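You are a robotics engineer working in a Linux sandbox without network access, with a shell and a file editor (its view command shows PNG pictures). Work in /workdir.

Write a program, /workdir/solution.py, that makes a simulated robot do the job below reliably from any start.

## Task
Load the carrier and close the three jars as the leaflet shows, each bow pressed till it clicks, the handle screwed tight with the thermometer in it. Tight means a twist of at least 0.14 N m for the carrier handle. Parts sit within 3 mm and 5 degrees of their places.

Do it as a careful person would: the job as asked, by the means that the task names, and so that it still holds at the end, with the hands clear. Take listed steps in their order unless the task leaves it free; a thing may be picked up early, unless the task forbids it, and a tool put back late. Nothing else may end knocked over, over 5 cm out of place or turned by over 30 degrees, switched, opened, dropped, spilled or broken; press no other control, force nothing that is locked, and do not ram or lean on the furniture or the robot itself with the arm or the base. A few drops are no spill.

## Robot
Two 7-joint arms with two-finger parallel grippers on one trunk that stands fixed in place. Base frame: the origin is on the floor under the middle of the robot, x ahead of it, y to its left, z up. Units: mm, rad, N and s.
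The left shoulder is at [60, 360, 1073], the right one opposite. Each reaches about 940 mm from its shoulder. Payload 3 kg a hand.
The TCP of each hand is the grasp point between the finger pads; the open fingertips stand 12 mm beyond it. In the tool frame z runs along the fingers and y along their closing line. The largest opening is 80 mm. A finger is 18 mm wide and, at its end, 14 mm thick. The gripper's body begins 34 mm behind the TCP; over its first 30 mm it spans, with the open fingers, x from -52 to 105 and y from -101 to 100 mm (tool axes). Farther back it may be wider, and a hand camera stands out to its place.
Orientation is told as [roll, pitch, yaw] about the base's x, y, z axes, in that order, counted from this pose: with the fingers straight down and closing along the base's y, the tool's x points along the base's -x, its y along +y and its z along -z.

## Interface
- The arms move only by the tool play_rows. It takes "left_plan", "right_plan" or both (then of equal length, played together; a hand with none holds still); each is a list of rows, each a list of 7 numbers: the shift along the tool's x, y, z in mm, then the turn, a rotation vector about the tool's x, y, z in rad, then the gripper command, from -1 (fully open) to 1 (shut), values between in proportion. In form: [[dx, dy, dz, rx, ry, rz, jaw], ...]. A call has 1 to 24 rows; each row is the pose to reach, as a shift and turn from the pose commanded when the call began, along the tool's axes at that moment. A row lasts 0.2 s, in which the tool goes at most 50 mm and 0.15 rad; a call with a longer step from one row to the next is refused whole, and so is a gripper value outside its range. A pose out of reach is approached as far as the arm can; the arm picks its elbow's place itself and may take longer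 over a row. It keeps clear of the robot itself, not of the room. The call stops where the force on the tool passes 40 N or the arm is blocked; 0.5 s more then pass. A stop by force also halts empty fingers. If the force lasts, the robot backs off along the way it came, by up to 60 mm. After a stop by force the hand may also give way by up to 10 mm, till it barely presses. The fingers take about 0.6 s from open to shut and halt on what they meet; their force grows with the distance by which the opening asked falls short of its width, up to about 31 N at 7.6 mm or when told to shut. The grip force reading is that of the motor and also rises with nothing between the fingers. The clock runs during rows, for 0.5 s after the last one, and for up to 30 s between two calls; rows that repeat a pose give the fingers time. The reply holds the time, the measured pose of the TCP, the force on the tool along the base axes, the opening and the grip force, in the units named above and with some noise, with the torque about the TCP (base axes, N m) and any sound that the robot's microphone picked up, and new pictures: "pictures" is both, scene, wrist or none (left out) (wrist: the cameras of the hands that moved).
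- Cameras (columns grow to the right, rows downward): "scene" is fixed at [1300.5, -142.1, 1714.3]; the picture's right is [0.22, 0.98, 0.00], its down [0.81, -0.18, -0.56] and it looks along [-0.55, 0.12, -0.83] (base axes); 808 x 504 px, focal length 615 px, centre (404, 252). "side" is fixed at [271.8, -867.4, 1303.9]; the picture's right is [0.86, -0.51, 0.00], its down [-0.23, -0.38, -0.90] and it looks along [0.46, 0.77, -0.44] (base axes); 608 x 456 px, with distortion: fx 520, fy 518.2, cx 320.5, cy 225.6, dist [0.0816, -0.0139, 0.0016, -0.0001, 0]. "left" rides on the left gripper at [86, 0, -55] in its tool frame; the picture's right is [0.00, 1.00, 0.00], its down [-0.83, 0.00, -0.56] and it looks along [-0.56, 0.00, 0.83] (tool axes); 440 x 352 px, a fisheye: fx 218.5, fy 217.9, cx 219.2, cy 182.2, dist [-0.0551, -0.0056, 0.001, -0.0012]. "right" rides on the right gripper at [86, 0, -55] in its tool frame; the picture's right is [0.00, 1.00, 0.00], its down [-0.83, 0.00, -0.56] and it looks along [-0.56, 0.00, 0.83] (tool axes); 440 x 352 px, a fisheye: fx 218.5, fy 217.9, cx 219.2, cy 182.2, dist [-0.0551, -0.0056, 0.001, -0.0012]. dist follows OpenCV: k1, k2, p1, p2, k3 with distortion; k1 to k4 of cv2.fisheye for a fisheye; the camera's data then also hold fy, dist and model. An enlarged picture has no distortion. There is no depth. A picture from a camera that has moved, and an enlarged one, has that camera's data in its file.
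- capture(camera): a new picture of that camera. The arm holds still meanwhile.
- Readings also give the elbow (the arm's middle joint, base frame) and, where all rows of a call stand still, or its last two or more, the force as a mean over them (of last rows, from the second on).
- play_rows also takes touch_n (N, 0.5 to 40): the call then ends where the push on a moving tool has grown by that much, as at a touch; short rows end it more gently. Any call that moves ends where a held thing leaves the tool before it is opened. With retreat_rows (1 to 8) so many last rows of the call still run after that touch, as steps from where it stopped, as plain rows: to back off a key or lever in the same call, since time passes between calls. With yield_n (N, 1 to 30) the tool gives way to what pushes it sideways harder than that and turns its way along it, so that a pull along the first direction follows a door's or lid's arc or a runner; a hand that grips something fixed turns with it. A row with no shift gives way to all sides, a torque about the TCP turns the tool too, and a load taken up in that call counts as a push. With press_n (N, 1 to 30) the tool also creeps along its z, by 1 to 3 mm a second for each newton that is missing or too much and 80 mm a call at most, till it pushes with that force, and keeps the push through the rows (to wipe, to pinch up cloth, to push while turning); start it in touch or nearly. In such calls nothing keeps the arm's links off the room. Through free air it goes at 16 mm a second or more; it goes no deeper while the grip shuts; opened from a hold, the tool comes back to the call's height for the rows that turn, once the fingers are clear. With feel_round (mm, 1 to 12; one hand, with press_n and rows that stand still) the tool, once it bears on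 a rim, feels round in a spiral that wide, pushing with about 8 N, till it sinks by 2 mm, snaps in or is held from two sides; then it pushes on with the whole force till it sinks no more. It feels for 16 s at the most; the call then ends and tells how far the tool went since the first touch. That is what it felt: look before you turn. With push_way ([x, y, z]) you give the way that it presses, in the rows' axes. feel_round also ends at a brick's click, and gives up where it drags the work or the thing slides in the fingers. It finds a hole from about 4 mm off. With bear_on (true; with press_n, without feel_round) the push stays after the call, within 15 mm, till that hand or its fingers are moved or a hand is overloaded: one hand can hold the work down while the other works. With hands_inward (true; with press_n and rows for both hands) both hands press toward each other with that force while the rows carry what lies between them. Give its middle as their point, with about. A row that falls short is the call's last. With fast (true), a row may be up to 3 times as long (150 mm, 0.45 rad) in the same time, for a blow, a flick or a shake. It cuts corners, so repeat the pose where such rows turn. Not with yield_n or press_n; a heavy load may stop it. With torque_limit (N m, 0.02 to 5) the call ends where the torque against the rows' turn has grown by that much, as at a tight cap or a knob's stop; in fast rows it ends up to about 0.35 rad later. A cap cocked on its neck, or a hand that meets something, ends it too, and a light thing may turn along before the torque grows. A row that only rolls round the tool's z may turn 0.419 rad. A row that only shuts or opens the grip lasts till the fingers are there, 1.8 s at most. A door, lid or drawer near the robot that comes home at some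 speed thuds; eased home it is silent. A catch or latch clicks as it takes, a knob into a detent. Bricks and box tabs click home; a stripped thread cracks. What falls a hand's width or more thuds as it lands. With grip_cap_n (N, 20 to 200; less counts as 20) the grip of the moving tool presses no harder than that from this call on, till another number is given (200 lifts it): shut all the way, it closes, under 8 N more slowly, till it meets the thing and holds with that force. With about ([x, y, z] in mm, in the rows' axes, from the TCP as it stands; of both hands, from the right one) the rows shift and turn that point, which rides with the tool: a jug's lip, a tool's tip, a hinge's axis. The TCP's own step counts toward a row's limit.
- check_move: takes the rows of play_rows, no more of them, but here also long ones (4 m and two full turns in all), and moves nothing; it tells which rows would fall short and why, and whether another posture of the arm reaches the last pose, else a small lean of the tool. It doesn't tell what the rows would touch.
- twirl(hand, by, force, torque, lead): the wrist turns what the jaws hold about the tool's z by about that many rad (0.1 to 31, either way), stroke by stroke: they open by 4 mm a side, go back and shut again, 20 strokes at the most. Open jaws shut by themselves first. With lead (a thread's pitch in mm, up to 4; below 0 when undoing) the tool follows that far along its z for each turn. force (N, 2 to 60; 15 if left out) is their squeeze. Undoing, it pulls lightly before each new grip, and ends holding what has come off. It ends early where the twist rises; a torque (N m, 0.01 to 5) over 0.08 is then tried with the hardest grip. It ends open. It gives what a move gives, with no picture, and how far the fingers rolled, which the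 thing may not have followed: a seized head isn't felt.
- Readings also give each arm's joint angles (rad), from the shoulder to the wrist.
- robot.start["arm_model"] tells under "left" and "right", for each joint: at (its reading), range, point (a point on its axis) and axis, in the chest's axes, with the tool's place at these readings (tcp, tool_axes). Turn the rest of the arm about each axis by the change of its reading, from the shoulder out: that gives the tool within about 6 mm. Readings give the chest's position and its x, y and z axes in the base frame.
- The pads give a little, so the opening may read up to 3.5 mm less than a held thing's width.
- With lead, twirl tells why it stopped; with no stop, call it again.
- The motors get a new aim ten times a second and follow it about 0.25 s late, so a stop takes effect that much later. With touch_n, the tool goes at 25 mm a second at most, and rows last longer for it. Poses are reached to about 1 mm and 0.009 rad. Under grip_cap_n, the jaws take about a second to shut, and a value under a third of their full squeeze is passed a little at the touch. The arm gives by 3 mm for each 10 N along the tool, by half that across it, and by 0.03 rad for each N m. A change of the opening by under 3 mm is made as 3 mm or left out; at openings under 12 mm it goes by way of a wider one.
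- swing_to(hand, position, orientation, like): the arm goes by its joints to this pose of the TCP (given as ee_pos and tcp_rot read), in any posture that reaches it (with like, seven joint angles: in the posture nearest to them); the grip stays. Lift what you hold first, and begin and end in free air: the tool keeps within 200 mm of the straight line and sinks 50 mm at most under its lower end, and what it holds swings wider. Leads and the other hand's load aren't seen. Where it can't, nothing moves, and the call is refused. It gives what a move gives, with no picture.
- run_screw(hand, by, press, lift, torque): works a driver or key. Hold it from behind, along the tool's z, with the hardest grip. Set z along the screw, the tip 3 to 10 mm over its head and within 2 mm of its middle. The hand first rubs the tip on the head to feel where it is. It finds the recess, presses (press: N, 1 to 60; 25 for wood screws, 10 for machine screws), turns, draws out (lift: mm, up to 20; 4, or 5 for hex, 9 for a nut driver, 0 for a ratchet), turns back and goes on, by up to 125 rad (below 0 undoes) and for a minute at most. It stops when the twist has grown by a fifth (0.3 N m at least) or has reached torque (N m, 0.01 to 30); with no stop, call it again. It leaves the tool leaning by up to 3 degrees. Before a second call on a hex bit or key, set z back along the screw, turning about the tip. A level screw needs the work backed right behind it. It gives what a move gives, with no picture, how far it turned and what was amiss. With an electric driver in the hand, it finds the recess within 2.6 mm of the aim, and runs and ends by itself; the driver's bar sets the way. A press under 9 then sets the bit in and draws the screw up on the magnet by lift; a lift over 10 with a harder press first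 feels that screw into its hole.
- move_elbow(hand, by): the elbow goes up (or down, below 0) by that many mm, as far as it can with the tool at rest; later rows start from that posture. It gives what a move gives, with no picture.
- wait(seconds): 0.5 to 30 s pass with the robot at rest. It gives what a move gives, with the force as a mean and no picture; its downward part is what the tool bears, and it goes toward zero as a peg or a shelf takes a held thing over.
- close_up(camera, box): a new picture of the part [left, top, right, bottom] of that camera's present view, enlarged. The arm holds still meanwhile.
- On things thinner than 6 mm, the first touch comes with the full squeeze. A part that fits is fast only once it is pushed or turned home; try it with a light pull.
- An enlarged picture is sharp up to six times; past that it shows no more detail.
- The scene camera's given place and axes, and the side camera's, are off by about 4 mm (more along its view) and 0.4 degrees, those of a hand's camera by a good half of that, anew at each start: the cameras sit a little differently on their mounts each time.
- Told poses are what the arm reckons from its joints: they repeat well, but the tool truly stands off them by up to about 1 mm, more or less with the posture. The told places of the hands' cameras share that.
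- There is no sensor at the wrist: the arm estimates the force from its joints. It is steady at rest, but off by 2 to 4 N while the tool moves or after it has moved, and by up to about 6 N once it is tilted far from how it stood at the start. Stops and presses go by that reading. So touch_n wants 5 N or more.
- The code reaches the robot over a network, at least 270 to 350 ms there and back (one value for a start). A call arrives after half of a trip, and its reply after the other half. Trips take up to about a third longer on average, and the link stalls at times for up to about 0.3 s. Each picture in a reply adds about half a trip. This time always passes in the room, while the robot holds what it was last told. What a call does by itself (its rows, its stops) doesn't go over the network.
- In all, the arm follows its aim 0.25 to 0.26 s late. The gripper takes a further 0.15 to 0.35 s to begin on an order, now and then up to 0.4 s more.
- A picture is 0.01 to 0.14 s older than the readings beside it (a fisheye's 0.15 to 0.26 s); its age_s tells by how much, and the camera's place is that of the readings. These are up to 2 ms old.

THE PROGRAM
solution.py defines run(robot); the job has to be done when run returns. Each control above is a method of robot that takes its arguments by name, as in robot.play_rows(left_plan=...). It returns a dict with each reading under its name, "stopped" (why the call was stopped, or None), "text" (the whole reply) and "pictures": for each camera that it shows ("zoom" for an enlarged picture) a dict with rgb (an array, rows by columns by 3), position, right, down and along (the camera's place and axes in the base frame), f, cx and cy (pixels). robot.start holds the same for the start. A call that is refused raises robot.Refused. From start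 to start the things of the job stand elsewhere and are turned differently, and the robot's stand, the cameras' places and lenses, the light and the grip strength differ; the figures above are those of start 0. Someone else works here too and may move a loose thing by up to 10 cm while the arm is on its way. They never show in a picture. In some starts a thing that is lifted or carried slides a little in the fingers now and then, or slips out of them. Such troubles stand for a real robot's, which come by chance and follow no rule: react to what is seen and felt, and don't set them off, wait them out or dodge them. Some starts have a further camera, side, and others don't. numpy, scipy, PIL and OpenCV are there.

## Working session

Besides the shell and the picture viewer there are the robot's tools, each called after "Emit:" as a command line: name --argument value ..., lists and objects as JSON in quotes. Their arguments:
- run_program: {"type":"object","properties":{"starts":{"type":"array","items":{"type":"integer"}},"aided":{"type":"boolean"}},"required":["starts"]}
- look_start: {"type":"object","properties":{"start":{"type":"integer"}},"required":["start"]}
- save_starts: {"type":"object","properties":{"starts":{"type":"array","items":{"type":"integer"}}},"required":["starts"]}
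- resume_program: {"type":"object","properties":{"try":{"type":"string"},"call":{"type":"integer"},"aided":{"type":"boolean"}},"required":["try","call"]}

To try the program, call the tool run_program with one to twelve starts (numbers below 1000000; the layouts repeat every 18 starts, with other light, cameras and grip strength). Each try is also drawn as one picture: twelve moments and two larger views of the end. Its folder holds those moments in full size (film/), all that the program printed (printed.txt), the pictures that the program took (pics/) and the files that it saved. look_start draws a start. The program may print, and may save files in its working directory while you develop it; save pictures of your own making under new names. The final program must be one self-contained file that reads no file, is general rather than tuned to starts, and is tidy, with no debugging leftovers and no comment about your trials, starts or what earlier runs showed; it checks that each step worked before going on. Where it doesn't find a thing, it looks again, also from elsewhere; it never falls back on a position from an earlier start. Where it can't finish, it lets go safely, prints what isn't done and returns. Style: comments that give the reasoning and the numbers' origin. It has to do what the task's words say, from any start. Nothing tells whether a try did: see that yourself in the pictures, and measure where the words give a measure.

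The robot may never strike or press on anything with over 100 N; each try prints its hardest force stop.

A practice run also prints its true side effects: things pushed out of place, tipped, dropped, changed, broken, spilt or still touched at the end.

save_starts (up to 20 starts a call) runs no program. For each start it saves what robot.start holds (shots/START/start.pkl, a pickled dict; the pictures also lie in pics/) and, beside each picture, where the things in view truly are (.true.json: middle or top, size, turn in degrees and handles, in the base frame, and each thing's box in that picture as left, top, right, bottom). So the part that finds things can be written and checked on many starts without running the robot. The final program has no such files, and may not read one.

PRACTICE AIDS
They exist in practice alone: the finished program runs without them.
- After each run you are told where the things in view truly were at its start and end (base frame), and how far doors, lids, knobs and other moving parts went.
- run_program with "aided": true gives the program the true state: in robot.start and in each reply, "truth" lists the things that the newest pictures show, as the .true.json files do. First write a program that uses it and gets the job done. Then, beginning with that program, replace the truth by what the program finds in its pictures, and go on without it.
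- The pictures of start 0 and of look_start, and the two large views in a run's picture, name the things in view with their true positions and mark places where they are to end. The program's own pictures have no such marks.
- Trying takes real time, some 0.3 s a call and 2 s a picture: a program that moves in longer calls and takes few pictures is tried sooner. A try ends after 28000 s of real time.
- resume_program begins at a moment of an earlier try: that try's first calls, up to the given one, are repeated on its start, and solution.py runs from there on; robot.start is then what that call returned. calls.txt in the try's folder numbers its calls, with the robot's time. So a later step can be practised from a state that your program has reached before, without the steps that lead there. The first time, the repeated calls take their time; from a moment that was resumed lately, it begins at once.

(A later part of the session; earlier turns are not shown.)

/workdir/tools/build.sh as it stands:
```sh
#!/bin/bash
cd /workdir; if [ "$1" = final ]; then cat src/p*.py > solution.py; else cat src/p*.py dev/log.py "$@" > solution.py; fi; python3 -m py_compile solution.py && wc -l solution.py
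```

```bash
cd /workdir; grep -n "" runs/034_start7/log.txt | sed -n '/hand_over/,/insert/p' | cut -c1-190 | head -40; grep "  v0.* lid" runs/034_start7/log.txt | cut -c1-130 | sed -n 5,16p
```

```text
22:hand_over left
23:    c352 t=755 l 20  p=[684.1, 236.6, 933.1] r=[1.0, -66.0, -95.0] F=[-1.3, 0.3, 3.1] Tz=0.1 w=55.4 J=[1.0, 1.1, -1.9]  
24:    c353 t=758 l 4  p=[660.3, 279.4, 932.4] r=[126.0, -90.0, 144.0] F=[-1.7, 0.9, 3.5] Tz=0.11 w=55.4 J=[1.3, 1.2, -2.1]  
25:    c354 t=760 r 1  p=[620.2, -540.0, 999.4] r=[0.0, -0.0, 90.0] F=[1.6, -1.4, -0.9] Tz=0.12 w=73.7 J=[0.3, 0.8, -1.7]  
26:    c355 t=764 r 20  p=[652.6, 53.6, 945.4] r=[72.0, 0.0, 18.0] F=[-0.3, 0.3, 2.2] Tz=0.02 w=73.7 J=[1.1, 1.0, -0.4]  
27:    c356 t=766 r 5  p=[661.2, 201.3, 933.0] r=[90.0, -0.0, 0.0] F=[-1.8, -0.7, 1.6] Tz=-0.14 w=73.7 J=[1.4, 1.2, -0.7]  
28:sight_held right lid@[660.0, 269.0, 932.0]
29:  v003 lid loose=[3.0, 2.0, 3.0, 1.5, 2.5, 0.0] m=0.54/1.0 at=[661.8, 270.2, 932.5] d=[1.5, 0.7, 0.0] rot=[0.1, -0.0, 0.7] 0.4s
30:  v003 lid loose=[7.5, 5.0, 7.5, 3.8, 6.3, 0.0] m=0.54/1.0 at=[661.8, 270.2, 932.5] d=[1.5, 0.7, 0.1] rot=[0.3, 0.0, 0.8] 0.7s
31:    c358 t=770 r 1  p=[663.2, 236.7, 931.3] r=[90.0, 0.0, 1.0] F=[-3.7, -0.9, 2.0] Tz=-0.32 w=73.7 J=[1.5, 1.2, -0.7]  
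32:    c359 t=772 r 1  p=[661.8, 237.9, 931.5] r=[90.0, 0.0, 1.0] F=[-3.5, -1.1, 2.2] Tz=-0.3 w=73.7 J=[1.5, 1.2, -0.7]  
33:    c360 t=773 r 1  p=[662.0, 237.9, 931.7] r=[90.0, 0.0, 1.0] F=[-3.4, -1.0, 2.1] Tz=-0.29 w=73.7 J=[1.5, 1.2, -0.7]  
34:    c361 t=774 r 1  p=[662.1, 237.9, 932.7] r=[90.0, 0.0, 1.0] F=[-2.8, -1.6, 2.2] Tz=-0.21 w=73.7 J=[1.5, 1.2, -0.7]  
35:    c362 t=776 r 7 {'touch_n': 8} p=[661.3, 263.3, 931.9] r=[90.0, 0.0, 1.0] F=[-2.2, 0.5, 2.9] Tz=-0.13 w=73.7 J=[1.5, 1.2, -0.6]  
36:    c363 t=778 r 1  p=[661.7, 262.8, 932.2] r=[90.0, 0.0, 1.0] F=[-1.2, 1.2, 2.9] Tz=0.0 w=55.4 J=[1.5, 1.2, -0.6]  
37:    c364 t=779 l 1  p=[660.2, 279.8, 932.3] r=[113.0, -90.0, 157.0] F=[-1.0, 0.2, 3.4] Tz=-0.18 w=79.9 J=[1.3, 1.2, -2.1]  
38:    c365 t=781 l 2  p=[659.9, 339.4, 933.1] r=[88.0, -90.0, -178.0] F=[-1.1, -0.7, 3.4] Tz=0.2 w=79.9 J=[1.3, 1.2, -2.1]  
39:    c366 t=784 l 15  p=[620.2, 540.2, 999.4] r=[0.0, -0.0, -90.0] F=[-0.5, 0.2, 0.9] Tz=-0.12 w=79.9 J=[0.3, 0.9, -1.7]  
40:put_on right lid
41:    c367 t=789 r 20  p=[717.3, 42.9, 931.0] r=[12.0, 0.0, 66.0] F=[1.1, -1.4, 0.1] Tz=-0.09 w=55.4 J=[1.1, 0.4, -0.6]  
42:    c368 t=792 r 7  p=[737.9, 18.9, 856.5] r=[-0.0, -0.0, 76.0] F=[-0.1, -0.7, -2.4] Tz=0.01 w=55.4 J=[1.0, 0.4, -0.7]  
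43:  v004 carrier loose=[3.0, 3.0, 0.7, 0.0, 0.0, 2.0] m=0.83/1.0 at=[681.9, 19.6, 752.5] d=[-0.4, 1.6, 0.4] rot=[0.0, 0.0, -0.1] 0.2s
44:sight_held right lid@[738.0, 19.0, 849.0]
45:  v005 lid loose=[2.0, 1.0, 2.0, 1.5, 2.5, 0.0] m=0.69/1.0 at=[738.9, 19.0, 849.7] d=[0.9, 0.1, 1.1] rot=[0.4, 0.2, 0.0] 0.2s
46:  v005 lid loose=[5.0, 2.5, 5.0, 3.8, 6.3, 0.0] m=0.68/1.0 at=[738.9, 19.0, 849.7] d=[1.0, 0.1, 1.1] rot=[0.4, 0.2, 0.0] 0.7s
47:    c371 t=795 r 1  p=[736.8, 19.8, 855.9] r=[-0.0, 0.0, 76.0] F=[0.4, -1.6, -1.4] Tz=0.1 w=55.4 J=[1.0, 0.4, -0.7]  
48:    c372 t=796 r 2 {'touch_n': 8} p=[737.0, 20.4, 843.8] r=[-0.0, 0.0, 76.0] F=[-1.6, -1.4, -0.6] Tz=0.09 w=55.4 J=[1.1, 0.4, -0.7]  
49:    c373 t=798 r 1  p=[737.0, 20.5, 839.1] r=[-0.0, 0.0, 76.0] F=[0.0, -1.4, -1.2] Tz=0.1 w=55.4 J=[1.1, 0.4, -0.7]  
50:insert right  
  v001 lid loose=[4.0, 4.0, 4.0, 6.0, 6.0, 0.0] m=0.49/1.0 at=[751.5, 117.7, 752.4] d=[0.1, 0.3, 0.4] rot=[-7.6, 2.5, -0.0] 1.1s
  v001 lid loose=[4.0, 4.0, 0.5, 0.0, 0.0, 0.0] m=0.53/1.0 at=[750.9, 116.0, 752.5] d=[-0.6, -1.7, 0.4] rot=[-0.0, 0.0, 0.0] 0.1s
  v001 lid loose=[4.0, 4.0, 0.5, 0.0, 0.0, 0.0] m=0.34/1.0 at=[751.4, 117.8, 746.9] d=[-0.1, 0.1, -0.1] rot=[0.0, -0.0, 0.0] 0.1s
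  v001 lid loose=[4.0, 4.0, 0.5, 0.0, 0.0, 0.0] m=0.44/1.0 at=[751.4, 118.2, 752.1] d=[0.0, 0.8, 0.1] rot=[-0.0, 0.0, 0.0] 0.1s
  v001 lid loose=[4.0, 4.0, 0.5, 0.0, 0.0, 0.0] m=0.72/1.0 at=[751.1, 116.5, 746.6] d=[-0.3, -0.9, -0.4] rot=[0.0, -0.0, 0.0] 0.1s
  v001 lid loose=[4.0, 4.0, 0.5, 0.0, 0.0, 0.0] m=0.44/1.0 at=[751.4, 118.2, 752.1] d=[0.0, 0.8, 0.1] rot=[-0.0, 0.0, -0.0] 0.1s
  v001 lid loose=[4.0, 4.0, 0.5, 0.0, 0.0, 0.0] m=0.72/1.0 at=[751.1, 116.5, 746.6] d=[-0.3, -0.9, -0.4] rot=[0.0, -0.0, 0.0] 0.1s
  v001 lid loose=[4.0, 4.0, 0.5, 0.0, 0.0, 0.0] m=0.44/1.0 at=[750.9, 116.0, 752.1] d=[-0.1, -0.2, 0.0] rot=[0.0, -0.0, -0.0] 0.1s
  v001 lid loose=[4.0, 4.0, 0.5, 0.0, 0.0, 0.0] m=0.72/1.0 at=[751.1, 116.4, 746.6] d=[0.1, 0.2, -0.4] rot=[0.0, -0.0, 0.0] 0.1s
  v002 lid loose=[2.0, 2.0, 0.5, 0.0, 0.0, 0.0] m=0.60/1.0 at=[751.5, 116.4, 746.1] d=[0.4, -0.1, -0.5] rot=[0.0, 0.0, 0.0] 0.1s
  v003 lid loose=[3.0, 2.0, 3.0, 1.5, 2.5, 0.0] m=0.54/1.0 at=[661.8, 270.2, 932.5] d=[1.5, 0.7, 0.0] rot=[0.1, -0.0, 0.7] 0.4s
  v003 lid loose=[7.5, 5.0, 7.5, 3.8, 6.3, 0.0] m=0.54/1.0 at=[661.8, 270.2, 932.5] d=[1.5, 0.7, 0.1] rot=[0.3, 0.0, 0.8] 0.7s
```

```bash
cd /workdir && tools/build.sh && rm -rf /tmp/src_v34 && cp -r src /tmp/src_v34; df -h /workdir | tail -1
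```

```text
1873 solution.py
/dev/vda        252G  7.2G   74G   9% /
```

Emit:
run_program --starts '[30,31,32,33,34,35,36,37,38,39,40,41]'

```text
start 30: the program ran to its end; ended at 1111 s after 511 calls; force stops 0; side effects: none; picture: runs/035_start30/film.png
truly, at the start (base frame, mm): jar carrier middle [774.0, -49.0, 751.0], turned -149.0 degrees; small jar of apricots middle [591.0, 63.0, 778.0], turned 67.0 degrees; rubber ring middle [664.0, -303.0, 758.0], turned -83.0 degrees; glass lid middle [594.0, -163.0, 746.0], turned 6.0 degrees; small jar of apricots middle [751.0, 147.0, 778.0], turned -90.0 degrees; rubber ring middle [753.0, -292.0, 758.0], turned -83.0 degrees; glass lid middle [937.0, 347.0, 746.0], turned -180.0 degrees; small jar of apricots middle [912.0, 195.0, 778.0], turned 149.0 degrees; rubber ring middle [842.0, -281.0, 758.0], turned -83.0 degrees; glass lid middle [618.0, 151.0, 746.0], turned -91.0 degrees; dial thermometer middle [571.0, -383.0, 761.0], turned -16.0 degrees; spring bow middle [642.0, 411.0, 746.0], turned 90.0 degrees; spring bow middle [871.0, 436.0, 746.0], turned -62.0 degrees; spring bow middle [618.0, 300.0, 746.0], turned 111.0 degrees; carrier handle middle [840.0, -357.0, 762.0], turned 59.0 degrees; draining board middle [760.0, -346.0, 765.0], turned -83.0 degrees
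truly, at the end (base frame, mm): jar carrier middle [688.0, -6.0, 751.0], turned -161.0 degrees; small jar of apricots middle [633.0, 4.0, 783.0], turned 71.0 degrees; rubber ring middle [632.0, 4.0, 813.0], turned -97.0 degrees; glass lid middle [632.0, 4.0, 821.0], turned -4.0 degrees; small jar of apricots middle [706.0, -59.0, 783.0], turned -101.0 degrees; rubber ring middle [706.0, -59.0, 813.0], turned -96.0 degrees; glass lid middle [724.0, 37.0, 821.0], turned -101.0 degrees; small jar of apricots middle [725.0, 37.0, 783.0], turned 109.0 degrees; rubber ring middle [725.0, 36.0, 813.0], turned -83.0 degrees; glass lid middle [707.0, -59.0, 821.0], turned -86.0 degrees; dial thermometer middle [688.0, -6.0, 855.0], turned -162.0 degrees; spring bow middle [706.0, -59.0, 824.0], turned -101.0 degrees; spring bow middle [725.0, 37.0, 824.0], turned -101.0 degrees; spring bow middle [633.0, 4.0, 824.0], turned -100.0 degrees; carrier handle middle [688.0, -6.0, 818.0], turned -158.0 degrees; draining board middle [760.0, -346.0, 765.0], turned -83.0 degrees
done

start 31: the program ran to its end; ended at 1034 s after 488 calls; force stops 0; side effects: none; picture: runs/035_start31/film.png
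truly, at the start (base frame, mm): jar carrier middle [759.0, 43.0, 751.0], turned -87.0 degrees; small jar of apricots middle [629.0, 405.0, 778.0], turned 17.0 degrees; rubber ring middle [641.0, -144.0, 758.0], turned -91.0 degrees; glass lid middle [603.0, 156.0, 746.0], turned 74.0 degrees; small jar of apricots middle [759.0, 221.0, 778.0], turned -70.0 degrees; rubber ring middle [731.0, -146.0, 758.0], turned -91.0 degrees; glass lid middle [919.0, 373.0, 746.0], turned 129.0 degrees; small jar of apricots middle [849.0, 221.0, 778.0], turned 166.0 degrees; rubber ring middle [821.0, -147.0, 758.0], turned -91.0 degrees; glass lid middle [826.0, 406.0, 746.0], turned 115.0 degrees; dial thermometer middle [724.0, -387.0, 761.0], turned 59.0 degrees; spring bow middle [584.0, 524.0, 746.0], turned 170.0 degrees; spring bow middle [585.0, 253.0, 746.0], turned 167.0 degrees; spring bow middle [730.0, 482.0, 746.0], turned -129.0 degrees; carrier handle middle [575.0, -165.0, 758.0], turned 29.0 degrees; draining board middle [730.0, -201.0, 765.0], turned -91.0 degrees
truly, at the end (base frame, mm): jar carrier middle [677.0, 18.0, 751.0], turned -87.0 degrees; small jar of apricots middle [652.0, -32.0, 783.0], turned -27.0 degrees; rubber ring middle [652.0, -32.0, 813.0], turned -104.0 degrees; glass lid middle [652.0, -31.0, 821.0], turned 80.0 degrees; small jar of apricots middle [733.0, 20.0, 783.0], turned -83.0 degrees; rubber ring middle [733.0, 20.0, 813.0], turned -91.0 degrees; glass lid middle [647.0, 65.0, 821.0], turned -141.0 degrees; small jar of apricots middle [647.0, 65.0, 783.0], turned 168.0 degrees; rubber ring middle [648.0, 64.0, 813.0], turned -92.0 degrees; glass lid middle [733.0, 21.0, 821.0], turned 133.0 degrees; dial thermometer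 middle [678.0, 18.0, 855.0], turned -157.0 degrees; spring bow middle [733.0, 20.0, 824.0], turned -27.0 degrees; spring bow middle [652.0, -32.0, 824.0], turned -27.0 degrees; spring bow middle [647.0, 65.0, 824.0], turned -27.0 degrees; carrier handle middle [677.0, 18.0, 818.0], turned -156.0 degrees; draining board middle [730.0, -201.0, 765.0], turned -91.0 degrees
again: the lid slipped from the left hand
done

start 32: the program ran to its end; ended at 979 s after 440 calls; force stops 0; side effects: none; picture: runs/035_start32/film.png
truly, at the start (base frame, mm): jar carrier middle [628.0, -94.0, 751.0], turned 7.0 degrees; small jar of apricots middle [585.0, 262.0, 778.0], turned -133.0 degrees; rubber ring middle [646.0, -320.0, 758.0], turned -100.0 degrees; glass lid middle [653.0, 62.0, 746.0], turned -6.0 degrees; small jar of apricots middle [860.0, 271.0, 778.0], turned -24.0 degrees; rubber ring middle [735.0, -335.0, 758.0], turned -100.0 degrees; glass lid middle [842.0, -103.0, 746.0], turned 64.0 degrees; small jar of apricots middle [676.0, 203.0, 778.0], turned 90.0 degrees; rubber ring middle [823.0, -350.0, 758.0], turned -100.0 degrees; glass lid middle [838.0, 154.0, 746.0], turned -83.0 degrees; dial thermometer middle [604.0, -461.0, 760.0], turned -141.0 degrees; spring bow middle [583.0, 389.0, 746.0], turned -171.0 degrees; spring bow middle [699.0, 278.0, 746.0], turned 9.0 degrees; spring bow middle [759.0, 146.0, 746.0], turned 61.0 degrees; carrier handle middle [660.0, -515.0, 757.0], turned 30.0 degrees; draining board middle [726.0, -389.0, 765.0], turned -100.0 degrees
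truly, at the end (base frame, mm): jar carrier middle [629.0, -93.0, 751.0], turned 6.0 degrees; small jar of apricots middle [623.0, -39.0, 783.0], turned -22.0 degrees; rubber ring middle [623.0, -38.0, 813.0], turned -109.0 degrees; glass lid middle [623.0, -38.0, 821.0], turned 0.0 degrees; small jar of apricots middle [680.0, -117.0, 783.0], turned -63.0 degrees; rubber ring middle [584.0, -127.0, 813.0], turned -93.0 degrees; glass lid middle [680.0, -118.0, 821.0], turned 71.0 degrees; small jar of apricots middle [584.0, -126.0, 783.0], turned 81.0 degrees; rubber ring middle [679.0, -117.0, 813.0], turned -105.0 degrees; glass lid middle [585.0, -126.0, 821.0], turned -108.0 degrees; dial thermometer middle [630.0, -93.0, 855.0], turned 174.0 degrees; spring bow middle [584.0, -126.0, 824.0], turned 5.0 degrees; spring bow middle [623.0, -39.0, 824.0], turned 6.0 degrees; spring bow middle [680.0, -117.0, 824.0], turned 6.0 degrees; carrier handle middle [629.0, -93.0, 818.0], turned -175.0 degrees; draining board middle [726.0, -389.0, 765.0], turned -100.0 degrees
done

start 33: the program ran to its end; ended at 1069 s after 503 calls; force stops 0; side effects: none; picture: runs/035_start33/film.png
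truly, at the start (base frame, mm): jar carrier middle [795.0, -73.0, 751.0], turned 177.0 degrees; small jar of apricots middle [605.0, -20.0, 778.0], turned 41.0 degrees; rubber ring middle [603.0, -280.0, 758.0], turned -92.0 degrees; glass lid middle [676.0, 306.0, 746.0], turned -118.0 degrees; small jar of apricots middle [605.0, -161.0, 778.0], turned 113.0 degrees; rubber ring middle [693.0, -283.0, 758.0], turned -92.0 degrees; glass lid middle [776.0, 331.0, 746.0], turned -125.0 degrees; small jar of apricots middle [632.0, 117.0, 778.0], turned -165.0 degrees; rubber ring middle [783.0, -286.0, 758.0], turned -92.0 degrees; glass lid middle [595.0, 425.0, 746.0], turned -119.0 degrees; dial thermometer middle [597.0, -414.0, 769.0], turned 23.0 degrees; spring bow middle [789.0, 218.0, 746.0], turned 122.0 degrees; spring bow middle [736.0, 79.0, 746.0], turned -80.0 degrees; spring bow middle [860.0, 98.0, 746.0], turned -25.0 degrees; carrier handle middle [731.0, -431.0, 758.0], turned -173.0 degrees; draining board middle [691.0, -338.0, 765.0], turned -92.0 degrees
truly, at the end (base frame, mm): jar carrier middle [702.0, -29.0, 751.0], turned 178.0 degrees; small jar of apricots middle [700.0, -85.0, 783.0], turned 98.0 degrees; rubber ring middle [751.0, -4.0, 813.0], turned -73.0 degrees; glass lid middle [700.0, -85.0, 821.0], turned -120.0 degrees; small jar of apricots middle [654.0, 0.0, 783.0], turned 156.0 degrees; rubber ring middle [654.0, 0.0, 813.0], turned -136.0 degrees; glass lid middle [752.0, -4.0, 821.0], turned -128.0 degrees; small jar of apricots middle [751.0, -4.0, 783.0], turned -168.0 degrees; rubber ring middle [700.0, -85.0, 813.0], turned -108.0 degrees; glass lid middle [654.0, 1.0, 821.0], turned -107.0 degrees; dial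 thermometer middle [702.0, -30.0, 855.0], turned 173.0 degrees; spring bow middle [654.0, 0.0, 824.0], turned 58.0 degrees; spring bow middle [700.0, -85.0, 824.0], turned 58.0 degrees; spring bow middle [751.0, -4.0, 824.0], turned 58.0 degrees; carrier handle middle [702.0, -29.0, 818.0], turned -167.0 degrees; draining board middle [691.0, -338.0, 765.0], turned -92.0 degrees
again: the ring slipped from the right hand
done

start 34: the program ran to its end; ended at 2534 s after 944 calls; force stops 0; side effects: sk bow on the floor; picture: runs/035_start34/film.png
truly, at the start (base frame, mm): jar carrier middle [800.0, -69.0, 751.0], turned 11.0 degrees; small jar of apricots middle [639.0, 22.0, 778.0], turned 9.0 degrees; rubber ring middle [640.0, -255.0, 758.0], turned -90.0 degrees; glass lid middle [872.0, 405.0, 746.0], turned 145.0 degrees; small jar of apricots middle [621.0, -79.0, 778.0], turned 40.0 degrees; rubber ring middle [730.0, -255.0, 758.0], turned -90.0 degrees; glass lid middle [744.0, 270.0, 746.0], turned 67.0 degrees; small jar of apricots middle [609.0, 205.0, 778.0], turned 152.0 degrees; rubber ring middle [820.0, -255.0, 758.0], turned -90.0 degrees; glass lid middle [784.0, 158.0, 746.0], turned -143.0 degrees; dial thermometer middle [797.0, -503.0, 761.0], turned -124.0 degrees; spring bow middle [584.0, 363.0, 746.0], turned 149.0 degrees; spring bow middle [791.0, 403.0, 746.0], turned 83.0 degrees; spring bow middle [878.0, 233.0, 746.0], turned -51.0 degrees; carrier handle middle [810.0, -382.0, 762.0], turned -64.0 degrees; draining board middle [730.0, -310.0, 765.0], turned -90.0 degrees
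truly, at the end (base frame, mm): 
again: the bow slipped from the left hand
again: no bow is to be seen
again: no bow is to be seen
again: no bow is to be seen
again: no bow is to be seen
again: no bow is to be seen
again: no bow is to be seen
again: no bow is to be seen
again: no bow is to be seen
stopped: a step fails again and again
not done: bow, handle, thermometer

start 35: the program ran to its end; ended at 1126 s after 504 calls; force stops 0; side effects: none; picture: runs/035_start35/film.png
truly, at the start (base frame, mm): jar carrier middle [789.0, -75.0, 751.0], turned -89.0 degrees; small jar of apricots middle [726.0, 317.0, 778.0], turned -79.0 degrees; rubber ring middle [642.0, -242.0, 758.0], turned -92.0 degrees; glass lid middle [626.0, -119.0, 746.0], turned -103.0 degrees; small jar of apricots middle [677.0, 134.0, 778.0], turned 101.0 degrees; rubber ring middle [732.0, -246.0, 758.0], turned -92.0 degrees; glass lid middle [718.0, 231.0, 746.0], turned -82.0 degrees; small jar of apricots middle [864.0, 147.0, 778.0], turned -167.0 degrees; rubber ring middle [822.0, -250.0, 758.0], turned -92.0 degrees; glass lid middle [845.0, 249.0, 746.0], turned 59.0 degrees; dial thermometer middle [930.0, -409.0, 761.0], turned 160.0 degrees; spring bow middle [805.0, 451.0, 746.0], turned 100.0 degrees; spring bow middle [640.0, 36.0, 746.0], turned 169.0 degrees; spring bow middle [571.0, 283.0, 746.0], turned 172.0 degrees; carrier handle middle [654.0, -312.0, 762.0], turned -120.0 degrees; draining board middle [730.0, -301.0, 765.0], turned -92.0 degrees
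truly, at the end (base frame, mm): jar carrier middle [682.0, -23.0, 751.0], turned -92.0 degrees; small jar of apricots middle [652.0, -70.0, 783.0], turned -67.0 degrees; rubber ring middle [652.0, -70.0, 813.0], turned -111.0 degrees; glass lid middle [736.0, -26.0, 821.0], turned -119.0 degrees; small jar of apricots middle [737.0, -26.0, 783.0], turned -161.0 degrees; rubber ring middle [736.0, -26.0, 813.0], turned -97.0 degrees; glass lid middle [652.0, -70.0, 821.0], turned -69.0 degrees; small jar of apricots middle [655.0, 25.0, 783.0], turned 160.0 degrees; rubber ring middle [655.0, 25.0, 813.0], turned -84.0 degrees; glass lid middle [655.0, 25.0, 821.0], turned 40.0 degrees; dial thermometer middle [682.0, -24.0, 855.0], turned 178.0 degrees; spring bow middle [655.0, 25.0, 824.0], turned -32.0 degrees; spring bow middle [652.0, -70.0, 824.0], turned 148.0 degrees; spring bow middle [737.0, -26.0, 824.0], turned -32.0 degrees; carrier handle middle [682.0, -23.0, 818.0], turned -167.0 degrees; draining board middle [730.0, -301.0, 765.0], turned -92.0 degrees
again: the left hand met something over the jar
done

start 36: the program ran to its end; ended at 1077 s after 504 calls; force stops 0; side effects: none; picture: runs/035_start36/film.png
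truly, at the start (base frame, mm): jar carrier middle [787.0, -53.0, 751.0], turned -88.0 degrees; small jar of apricots middle [745.0, 103.0, 778.0], turned 70.0 degrees; rubber ring middle [663.0, -250.0, 758.0], turned -91.0 degrees; glass lid middle [589.0, 86.0, 746.0], turned 49.0 degrees; small jar of apricots middle [593.0, 432.0, 778.0], turned 124.0 degrees; rubber ring middle [753.0, -251.0, 758.0], turned -91.0 degrees; glass lid middle [858.0, 108.0, 746.0], turned 125.0 degrees; small jar of apricots middle [812.0, 251.0, 778.0], turned 21.0 degrees; rubber ring middle [843.0, -253.0, 758.0], turned -91.0 degrees; glass lid middle [633.0, 305.0, 746.0], turned -27.0 degrees; dial thermometer middle [767.0, -327.0, 769.0], turned 1.0 degrees; spring bow middle [682.0, 213.0, 746.0], turned -99.0 degrees; spring bow middle [701.0, 436.0, 746.0], turned 176.0 degrees; spring bow middle [793.0, 384.0, 746.0], turned -134.0 degrees; carrier handle middle [875.0, -472.0, 754.0], turned -85.0 degrees; draining board middle [752.0, -306.0, 765.0], turned -91.0 degrees
truly, at the end (base frame, mm): jar carrier middle [675.0, -46.0, 751.0], turned -96.0 degrees; small jar of apricots middle [730.0, -52.0, 783.0], turned 65.0 degrees; rubber ring middle [641.0, -91.0, 813.0], turned -98.0 degrees; glass lid middle [729.0, -51.0, 821.0], turned 44.0 degrees; small jar of apricots middle [641.0, -91.0, 783.0], turned 134.0 degrees; rubber ring middle [730.0, -51.0, 813.0], turned -99.0 degrees; glass lid middle [650.0, 6.0, 821.0], turned 75.0 degrees; small jar of apricots middle [651.0, 5.0, 783.0], turned 15.0 degrees; rubber ring middle [651.0, 6.0, 813.0], turned -68.0 degrees; glass lid middle [641.0, -91.0, 821.0], turned -17.0 degrees; dial thermometer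 middle [675.0, -46.0, 855.0], turned -169.0 degrees; spring bow middle [641.0, -91.0, 824.0], turned -36.0 degrees; spring bow middle [730.0, -52.0, 824.0], turned -36.0 degrees; spring bow middle [651.0, 5.0, 824.0], turned -36.0 degrees; carrier handle middle [675.0, -46.0, 818.0], turned -173.0 degrees; draining board middle [752.0, -306.0, 765.0], turned -91.0 degrees
done

start 37: the program ran to its end; ended at 1305 s after 591 calls; force stops 0; side effects: none; picture: runs/035_start37/film.png
truly, at the start (base frame, mm): jar carrier middle [777.0, 34.0, 751.0], turned -167.0 degrees; small jar of apricots middle [582.0, 498.0, 778.0], turned 27.0 degrees; rubber ring middle [630.0, -204.0, 758.0], turned -75.0 degrees; glass lid middle [679.0, 335.0, 746.0], turned -172.0 degrees; small jar of apricots middle [833.0, 196.0, 778.0], turned -102.0 degrees; rubber ring middle [717.0, -181.0, 758.0], turned -75.0 degrees; glass lid middle [792.0, 299.0, 746.0], turned 133.0 degrees; small jar of apricots middle [918.0, 380.0, 778.0], turned -106.0 degrees; rubber ring middle [805.0, -159.0, 758.0], turned -75.0 degrees; glass lid middle [610.0, 44.0, 746.0], turned 13.0 degrees; dial thermometer middle [889.0, -254.0, 769.0], turned -15.0 degrees; spring bow middle [571.0, 308.0, 746.0], turned -100.0 degrees; spring bow middle [697.0, 214.0, 746.0], turned 89.0 degrees; spring bow middle [794.0, 479.0, 746.0], turned -137.0 degrees; carrier handle middle [657.0, -333.0, 762.0], turned -75.0 degrees; draining board middle [731.0, -235.0, 765.0], turned -75.0 degrees
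truly, at the end (base frame, mm): jar carrier middle [694.0, -1.0, 751.0], turned -162.0 degrees; small jar of apricots middle [639.0, 11.0, 783.0], turned -15.0 degrees; rubber ring middle [639.0, 11.0, 813.0], turned -86.0 degrees; glass lid middle [639.0, 12.0, 821.0], turned 131.0 degrees; small jar of apricots middle [710.0, -54.0, 783.0], turned -100.0 degrees; rubber ring middle [711.0, -54.0, 813.0], turned -72.0 degrees; glass lid middle [710.0, -54.0, 821.0], turned 136.0 degrees; small jar of apricots middle [731.0, 40.0, 783.0], turned -152.0 degrees; rubber ring middle [736.0, -22.0, 772.0], turned 125.0 degrees; glass lid middle [731.0, 40.0, 820.0], turned 56.0 degrees; dial thermometer middle [694.0, -1.0, 855.0], turned -176.0 degrees; spring bow middle [710.0, -54.0, 824.0], turned -102.0 degrees; spring bow middle [639.0, 11.0, 824.0], turned 78.0 degrees; spring bow middle [731.0, 40.0, 824.0], turned 79.0 degrees; carrier handle middle [694.0, -1.0, 818.0], turned 59.0 degrees; draining board middle [732.0, -235.0, 765.0], turned -76.0 degrees
again: the ring slipped from the right hand
again: the bow doesn't click
again: the handle slipped from the left hand
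again: the handle slipped from the left hand
done

start 38: the program ran to its end; ended at 1121 s after 533 calls; force stops 0; side effects: none; picture: runs/035_start38/film.png
truly, at the start (base frame, mm): jar carrier middle [739.0, -105.0, 751.0], turned -89.0 degrees; small jar of apricots middle [589.0, -139.0, 778.0], turned -124.0 degrees; rubber ring middle [625.0, -274.0, 758.0], turned -89.0 degrees; glass lid middle [658.0, 326.0, 746.0], turned -69.0 degrees; small jar of apricots middle [587.0, 57.0, 778.0], turned -74.0 degrees; rubber ring middle [715.0, -273.0, 758.0], turned -89.0 degrees; glass lid middle [827.0, 194.0, 746.0], turned 118.0 degrees; small jar of apricots middle [779.0, 61.0, 778.0], turned 68.0 degrees; rubber ring middle [805.0, -271.0, 758.0], turned -89.0 degrees; glass lid middle [700.0, 167.0, 746.0], turned -92.0 degrees; dial thermometer middle [821.0, -522.0, 761.0], turned -76.0 degrees; spring bow middle [588.0, -42.0, 746.0], turned -90.0 degrees; spring bow middle [639.0, 245.0, 746.0], turned -5.0 degrees; spring bow middle [784.0, 333.0, 746.0], turned 82.0 degrees; carrier handle middle [872.0, -422.0, 758.0], turned -145.0 degrees; draining board middle [716.0, -328.0, 765.0], turned -89.0 degrees
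truly, at the end (base frame, mm): jar carrier middle [665.0, -57.0, 751.0], turned -84.0 degrees; small jar of apricots middle [641.0, -108.0, 783.0], turned -147.0 degrees; rubber ring middle [630.0, -12.0, 813.0], turned -98.0 degrees; glass lid middle [630.0, -12.0, 821.0], turned -62.0 degrees; small jar of apricots middle [631.0, -12.0, 783.0], turned -68.0 degrees; rubber ring middle [641.0, -108.0, 813.0], turned -81.0 degrees; glass lid middle [720.0, -51.0, 821.0], turned 110.0 degrees; small jar of apricots middle [720.0, -51.0, 783.0], turned 74.0 degrees; rubber ring middle [720.0, -52.0, 813.0], turned -83.0 degrees; glass lid middle [641.0, -108.0, 821.0], turned -98.0 degrees; dial thermometer middle [665.0, -57.0, 855.0], turned -148.0 degrees; spring bow middle [641.0, -108.0, 824.0], turned -144.0 degrees; spring bow middle [631.0, -12.0, 824.0], turned 36.0 degrees; spring bow middle [720.0, -51.0, 824.0], turned 36.0 degrees; carrier handle middle [665.0, -57.0, 818.0], turned -173.0 degrees; draining board middle [717.0, -328.0, 765.0], turned -89.0 degrees
done

start 39: the program ran to its end; ended at 1122 s after 508 calls; force stops 0; side effects: none; picture: runs/035_start39/film.png
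truly, at the start (base frame, mm): jar carrier middle [746.0, 38.0, 751.0], turned 90.0 degrees; small jar of apricots middle [581.0, 15.0, 778.0], turned -28.0 degrees; rubber ring middle [630.0, -200.0, 758.0], turned -92.0 degrees; glass lid middle [578.0, 105.0, 746.0], turned -174.0 degrees; small jar of apricots middle [950.0, 321.0, 778.0], turned -126.0 degrees; rubber ring middle [720.0, -203.0, 758.0], turned -92.0 degrees; glass lid middle [743.0, 311.0, 746.0], turned -83.0 degrees; small jar of apricots middle [833.0, 250.0, 778.0], turned -88.0 degrees; rubber ring middle [810.0, -206.0, 758.0], turned -92.0 degrees; glass lid middle [798.0, 411.0, 746.0], turned -133.0 degrees; dial thermometer middle [651.0, -419.0, 752.0], turned 161.0 degrees; spring bow middle [724.0, 201.0, 746.0], turned -165.0 degrees; spring bow middle [637.0, 420.0, 746.0], turned 177.0 degrees; spring bow middle [620.0, 203.0, 746.0], turned 38.0 degrees; carrier handle middle [839.0, -387.0, 758.0], turned -152.0 degrees; draining board middle [718.0, -258.0, 765.0], turned -92.0 degrees
truly, at the end (base frame, mm): jar carrier middle [694.0, 16.0, 751.0], turned 82.0 degrees; small jar of apricots middle [638.0, 24.0, 783.0], turned -36.0 degrees; rubber ring middle [638.0, 23.0, 813.0], turned -109.0 degrees; glass lid middle [638.0, 24.0, 821.0], turned 178.0 degrees; small jar of apricots middle [729.0, 61.0, 783.0], turned -179.0 degrees; rubber ring middle [714.0, -35.0, 813.0], turned -101.0 degrees; glass lid middle [715.0, -35.0, 821.0], turned -106.0 degrees; small jar of apricots middle [715.0, -35.0, 783.0], turned -111.0 degrees; rubber ring middle [730.0, 60.0, 813.0], turned -100.0 degrees; glass lid middle [729.0, 60.0, 821.0], turned -159.0 degrees; dial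 thermometer middle [695.0, 16.0, 855.0], turned -177.0 degrees; spring bow middle [729.0, 61.0, 824.0], turned -99.0 degrees; spring bow middle [715.0, -35.0, 824.0], turned -98.0 degrees; spring bow middle [638.0, 24.0, 824.0], turned -97.0 degrees; carrier handle middle [694.0, 16.0, 818.0], turned -154.0 degrees; draining board middle [718.0, -258.0, 765.0], turned -92.0 degrees
again: the handle doesn't sit right
done

start 40: the program ran to its end; ended at 1253 s after 545 calls; force stops 0; side effects: none; picture: runs/035_start40/film.png
truly, at the start (base frame, mm): jar carrier middle [776.0, 34.0, 751.0], turned -97.0 degrees; small jar of apricots middle [685.0, 425.0, 778.0], turned 16.0 degrees; rubber ring middle [637.0, -186.0, 758.0], turned -98.0 degrees; glass lid middle [587.0, 32.0, 746.0], turned -33.0 degrees; small jar of apricots middle [794.0, 200.0, 778.0], turned 142.0 degrees; rubber ring middle [726.0, -199.0, 758.0], turned -98.0 degrees; glass lid middle [631.0, 335.0, 746.0], turned 0.0 degrees; small jar of apricots middle [678.0, 219.0, 778.0], turned 25.0 degrees; rubber ring middle [815.0, -212.0, 758.0], turned -98.0 degrees; glass lid middle [765.0, 294.0, 746.0], turned -102.0 degrees; dial thermometer middle [758.0, -286.0, 769.0], turned 111.0 degrees; spring bow middle [770.0, 510.0, 746.0], turned -93.0 degrees; spring bow middle [563.0, 426.0, 746.0], turned -100.0 degrees; spring bow middle [807.0, 384.0, 746.0], turned -129.0 degrees; carrier handle middle [725.0, -362.0, 757.0], turned 23.0 degrees; draining board middle [718.0, -253.0, 765.0], turned -98.0 degrees
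truly, at the end (base frame, mm): jar carrier middle [695.0, 8.0, 751.0], turned -104.0 degrees; small jar of apricots middle [655.0, -32.0, 783.0], turned 17.0 degrees; rubber ring middle [656.0, -32.0, 813.0], turned -116.0 degrees; glass lid middle [655.0, -32.0, 821.0], turned 13.0 degrees; small jar of apricots middle [679.0, 62.0, 783.0], turned 144.0 degrees; rubber ring middle [749.0, -6.0, 813.0], turned -100.0 degrees; glass lid middle [749.0, -6.0, 821.0], turned 89.0 degrees; small jar of apricots middle [750.0, -6.0, 783.0], turned 26.0 degrees; rubber ring middle [679.0, 62.0, 813.0], turned -101.0 degrees; glass lid middle [680.0, 63.0, 821.0], turned -101.0 degrees; dial thermometer middle [695.0, 9.0, 855.0], turned -153.0 degrees; spring bow middle [750.0, -6.0, 824.0], turned -44.0 degrees; spring bow middle [655.0, -32.0, 824.0], turned -44.0 degrees; spring bow middle [679.0, 62.0, 824.0], turned -44.0 degrees; carrier handle middle [695.0, 8.0, 818.0], turned -84.0 degrees; draining board middle [718.0, -253.0, 765.0], turned -98.0 degrees
again: the right hand met something over the carrier
again: the lid slipped from the left hand
again: the left hand met something over the bow
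again: the handle slipped from the right hand
done

start 41: the program ran to its end; ended at 1040 s after 472 calls; force stops 0; side effects: none; picture: runs/035_start41/film.png
truly, at the start (base frame, mm): jar carrier middle [763.0, 49.0, 751.0], turned -13.0 degrees; small jar of apricots middle [691.0, 237.0, 778.0], turned -102.0 degrees; rubber ring middle [665.0, -150.0, 758.0], turned -88.0 degrees; glass lid middle [683.0, 340.0, 746.0], turned -102.0 degrees; small jar of apricots middle [576.0, 164.0, 778.0], turned 169.0 degrees; rubber ring middle [755.0, -147.0, 758.0], turned -88.0 degrees; glass lid middle [606.0, 490.0, 746.0], turned 135.0 degrees; small jar of apricots middle [789.0, 262.0, 778.0], turned -7.0 degrees; rubber ring middle [845.0, -143.0, 758.0], turned -88.0 degrees; glass lid middle [884.0, 293.0, 746.0], turned 49.0 degrees; dial thermometer middle [771.0, -407.0, 761.0], turned -163.0 degrees; spring bow middle [592.0, 386.0, 746.0], turned -9.0 degrees; spring bow middle [739.0, 471.0, 746.0], turned 90.0 degrees; spring bow middle [822.0, 400.0, 746.0], turned -91.0 degrees; carrier handle middle [600.0, -372.0, 754.0], turned 50.0 degrees; draining board middle [757.0, -202.0, 765.0], turned -88.0 degrees
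truly, at the end (base frame, mm): jar carrier middle [691.0, 22.0, 751.0], turned -12.0 degrees; small jar of apricots middle [732.0, -15.0, 783.0], turned -98.0 degrees; rubber ring middle [636.0, 4.0, 813.0], turned -99.0 degrees; glass lid middle [731.0, -15.0, 821.0], turned -85.0 degrees; small jar of apricots middle [636.0, 4.0, 783.0], turned 127.0 degrees; rubber ring middle [731.0, -15.0, 813.0], turned -85.0 degrees; glass lid middle [636.0, 5.0, 821.0], turned 143.0 degrees; small jar of apricots middle [702.0, 77.0, 783.0], turned -5.0 degrees; rubber ring middle [701.0, 77.0, 813.0], turned -87.0 degrees; glass lid middle [701.0, 77.0, 821.0], turned -9.0 degrees; dial thermometer middle [691.0, 22.0, 855.0], turned -168.0 degrees; spring bow middle [636.0, 4.0, 824.0], turned -72.0 degrees; spring bow middle [732.0, -15.0, 824.0], turned -72.0 degrees; spring bow middle [702.0, 77.0, 824.0], turned -72.0 degrees; carrier handle middle [691.0, 22.0, 818.0], turned -162.0 degrees; draining board middle [757.0, -202.0, 765.0], turned -88.0 degrees
again: the bow slipped from the left hand
done
```

```bash
cd /workdir; echo ==37; grep -v "^    c" runs/035_start37/log.txt | sed -n '/ring slipped/,/pick lid/p' | grep -v "^find_part" | cut -c1-150 | head -50; echo ==34; grep -n "" runs/035_start34/log.txt | grep -B6 -A8 "bow slipped" | cut -c1-230
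```

```text
==37
TROUBLE in put_on after c188: the ring slipped from the right hand
recover 
lose ring@[731.0, 39.0, 831.0]
  things v56 ways=1 
  things v57 ways=1 
  things v58 ways=1 
  things v66 ways=1 
  things v66 ways=15 ring@[731.0, 30.0, 817.0]/20
visit ring@[731.0, 30.0, 817.0]
  v067 ring loose=[4.0, 4.0, 4.0, 6.0, 6.0, 0.0] m=0.97/1.0 at=[730.7, 31.0, 818.2] d=[-0.3, 0.8, 0.8] rot=[0.8, 0.6, 0.3] 1.3s
  v068 carrier loose=[3.0, 3.0, 0.7, 0.0, 0.0, 2.0] m=0.95/1.0 at=[693.9, -2.1, 752.4] d=[0.8, -0.7, 0.5] rot=[0.0, 0.0, 0.1] 0.2s
line_up left ring@[731.0, 31.0, 818.0]
check left ring@[731.0, 31.0, 818.0] 
  v069 ring loose=[1.5, 1.5, 1.0, 1.0, 1.0, 0.0] m=0.53/1.0 at=[730.3, 40.1, 813.8] d=[-1.2, 0.7, -0.6] rot=[-0.3, 0.1, -0.0] 0.2s
  v069 ring loose=[4.0, 4.0, 4.0, 6.0, 6.0, 0.0] m=0.58/1.0 at=[731.2, 40.2, 812.9] d=[-0.3, 0.9, -1.4] rot=[-0.2, -0.5, -0.0] 1.1s
  v070 carrier loose=[3.0, 3.0, 0.7, 0.0, 0.0, 2.0] m=0.91/1.0 at=[694.6, -1.2, 752.5] d=[0.7, 0.9, 0.1] rot=[-0.0, -0.0, 0.3] 0.2s
pick lid@[681.0, 336.0, 747.0],lid@[794.0, 298.0, 747.0],lid@[700.0, 621.0, 748.0]
==34
363:  v077 bow loose=[2.0, 0.5, 2.0, 0.0, 2.0, 0.0] m=0.88/1.0 at=[585.3, 365.1, 745.8] d=[0.2, 0.4, -0.1] rot=[-0.0, -0.0, 0.1] 0.1s
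364:    c275 t=568 l 1  p=[582.3, 359.6, 753.8] r=[0.0, 0.0, 59.0] F=[1.3, 1.5, -0.2] Tz=0.01 w=62.8 J=[0.6, -0.2, 0.9]  
365:  GOT bow@[585.0, 365.0, 746.0] left role=1 spot=[0.0, 0.0, -11.0] lean=0 w=62.8 in tool [-0.0, -0.0, 8.0]
366:hand_over left
367:    c276 t=571 l 20  p=[591.9, 348.2, 877.7] r=[0.0, -4.0, 45.0] F=[-1.1, 1.2, 0.4] Tz=0.02 w=0.0 J=[0.3, -0.2, 0.8] STOP stopped in row 9 (left hand): the held thing left the tool; the commanded pose is now the measured one h
368:    c277 t=572 l 1  p=[591.7, 348.2, 877.6] r=[0.0, -4.0, 45.0] F=[0.1, 1.3, -0.4] Tz=-0.04 w=78.5 J=[0.3, -0.2, 0.8]  heard: thud, thud, thud, thud
369:TROUBLE in hand_over after c277: the bow slipped from the left hand
370:recover 
371:    c278 t=574 l 1  p=[591.5, 348.2, 897.4] r=[0.0, -4.0, 45.0] F=[1.4, 1.0, -0.4] Tz=0.04 w=78.5 J=[0.2, -0.3, 0.8]  
372:lose bow@[597.0, 353.0, 870.0]
373:    c279 t=578 l 20  p=[568.7, 350.1, 995.7] r=[0.0, 9.0, -61.0] F=[0.4, 0.0, 0.2] Tz=0.03 w=78.5 J=[0.0, -0.2, -0.9]  
374:    c280 t=583 l 18  p=[543.6, 353.0, 994.9] r=[0.0, 24.0, 180.0] F=[0.9, -0.1, 0.8] Tz=-0.1 w=78.5 J=[-0.2, -0.5, -2.9]  
375:find_part  bow 
376:  things v78 ways=1 bow@[880.0, 236.0, 746.0]/90 bow@[795.0, 402.0, 746.0]/90
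377:    c282 t=586 l 2  p=[544.0, 417.0, 994.9] r=[0.0, 24.0, -173.0] F=[0.3, 0.1, -0.7] Tz=-0.06 w=78.5 J=[-0.2, -0.5, -2.9]  
```

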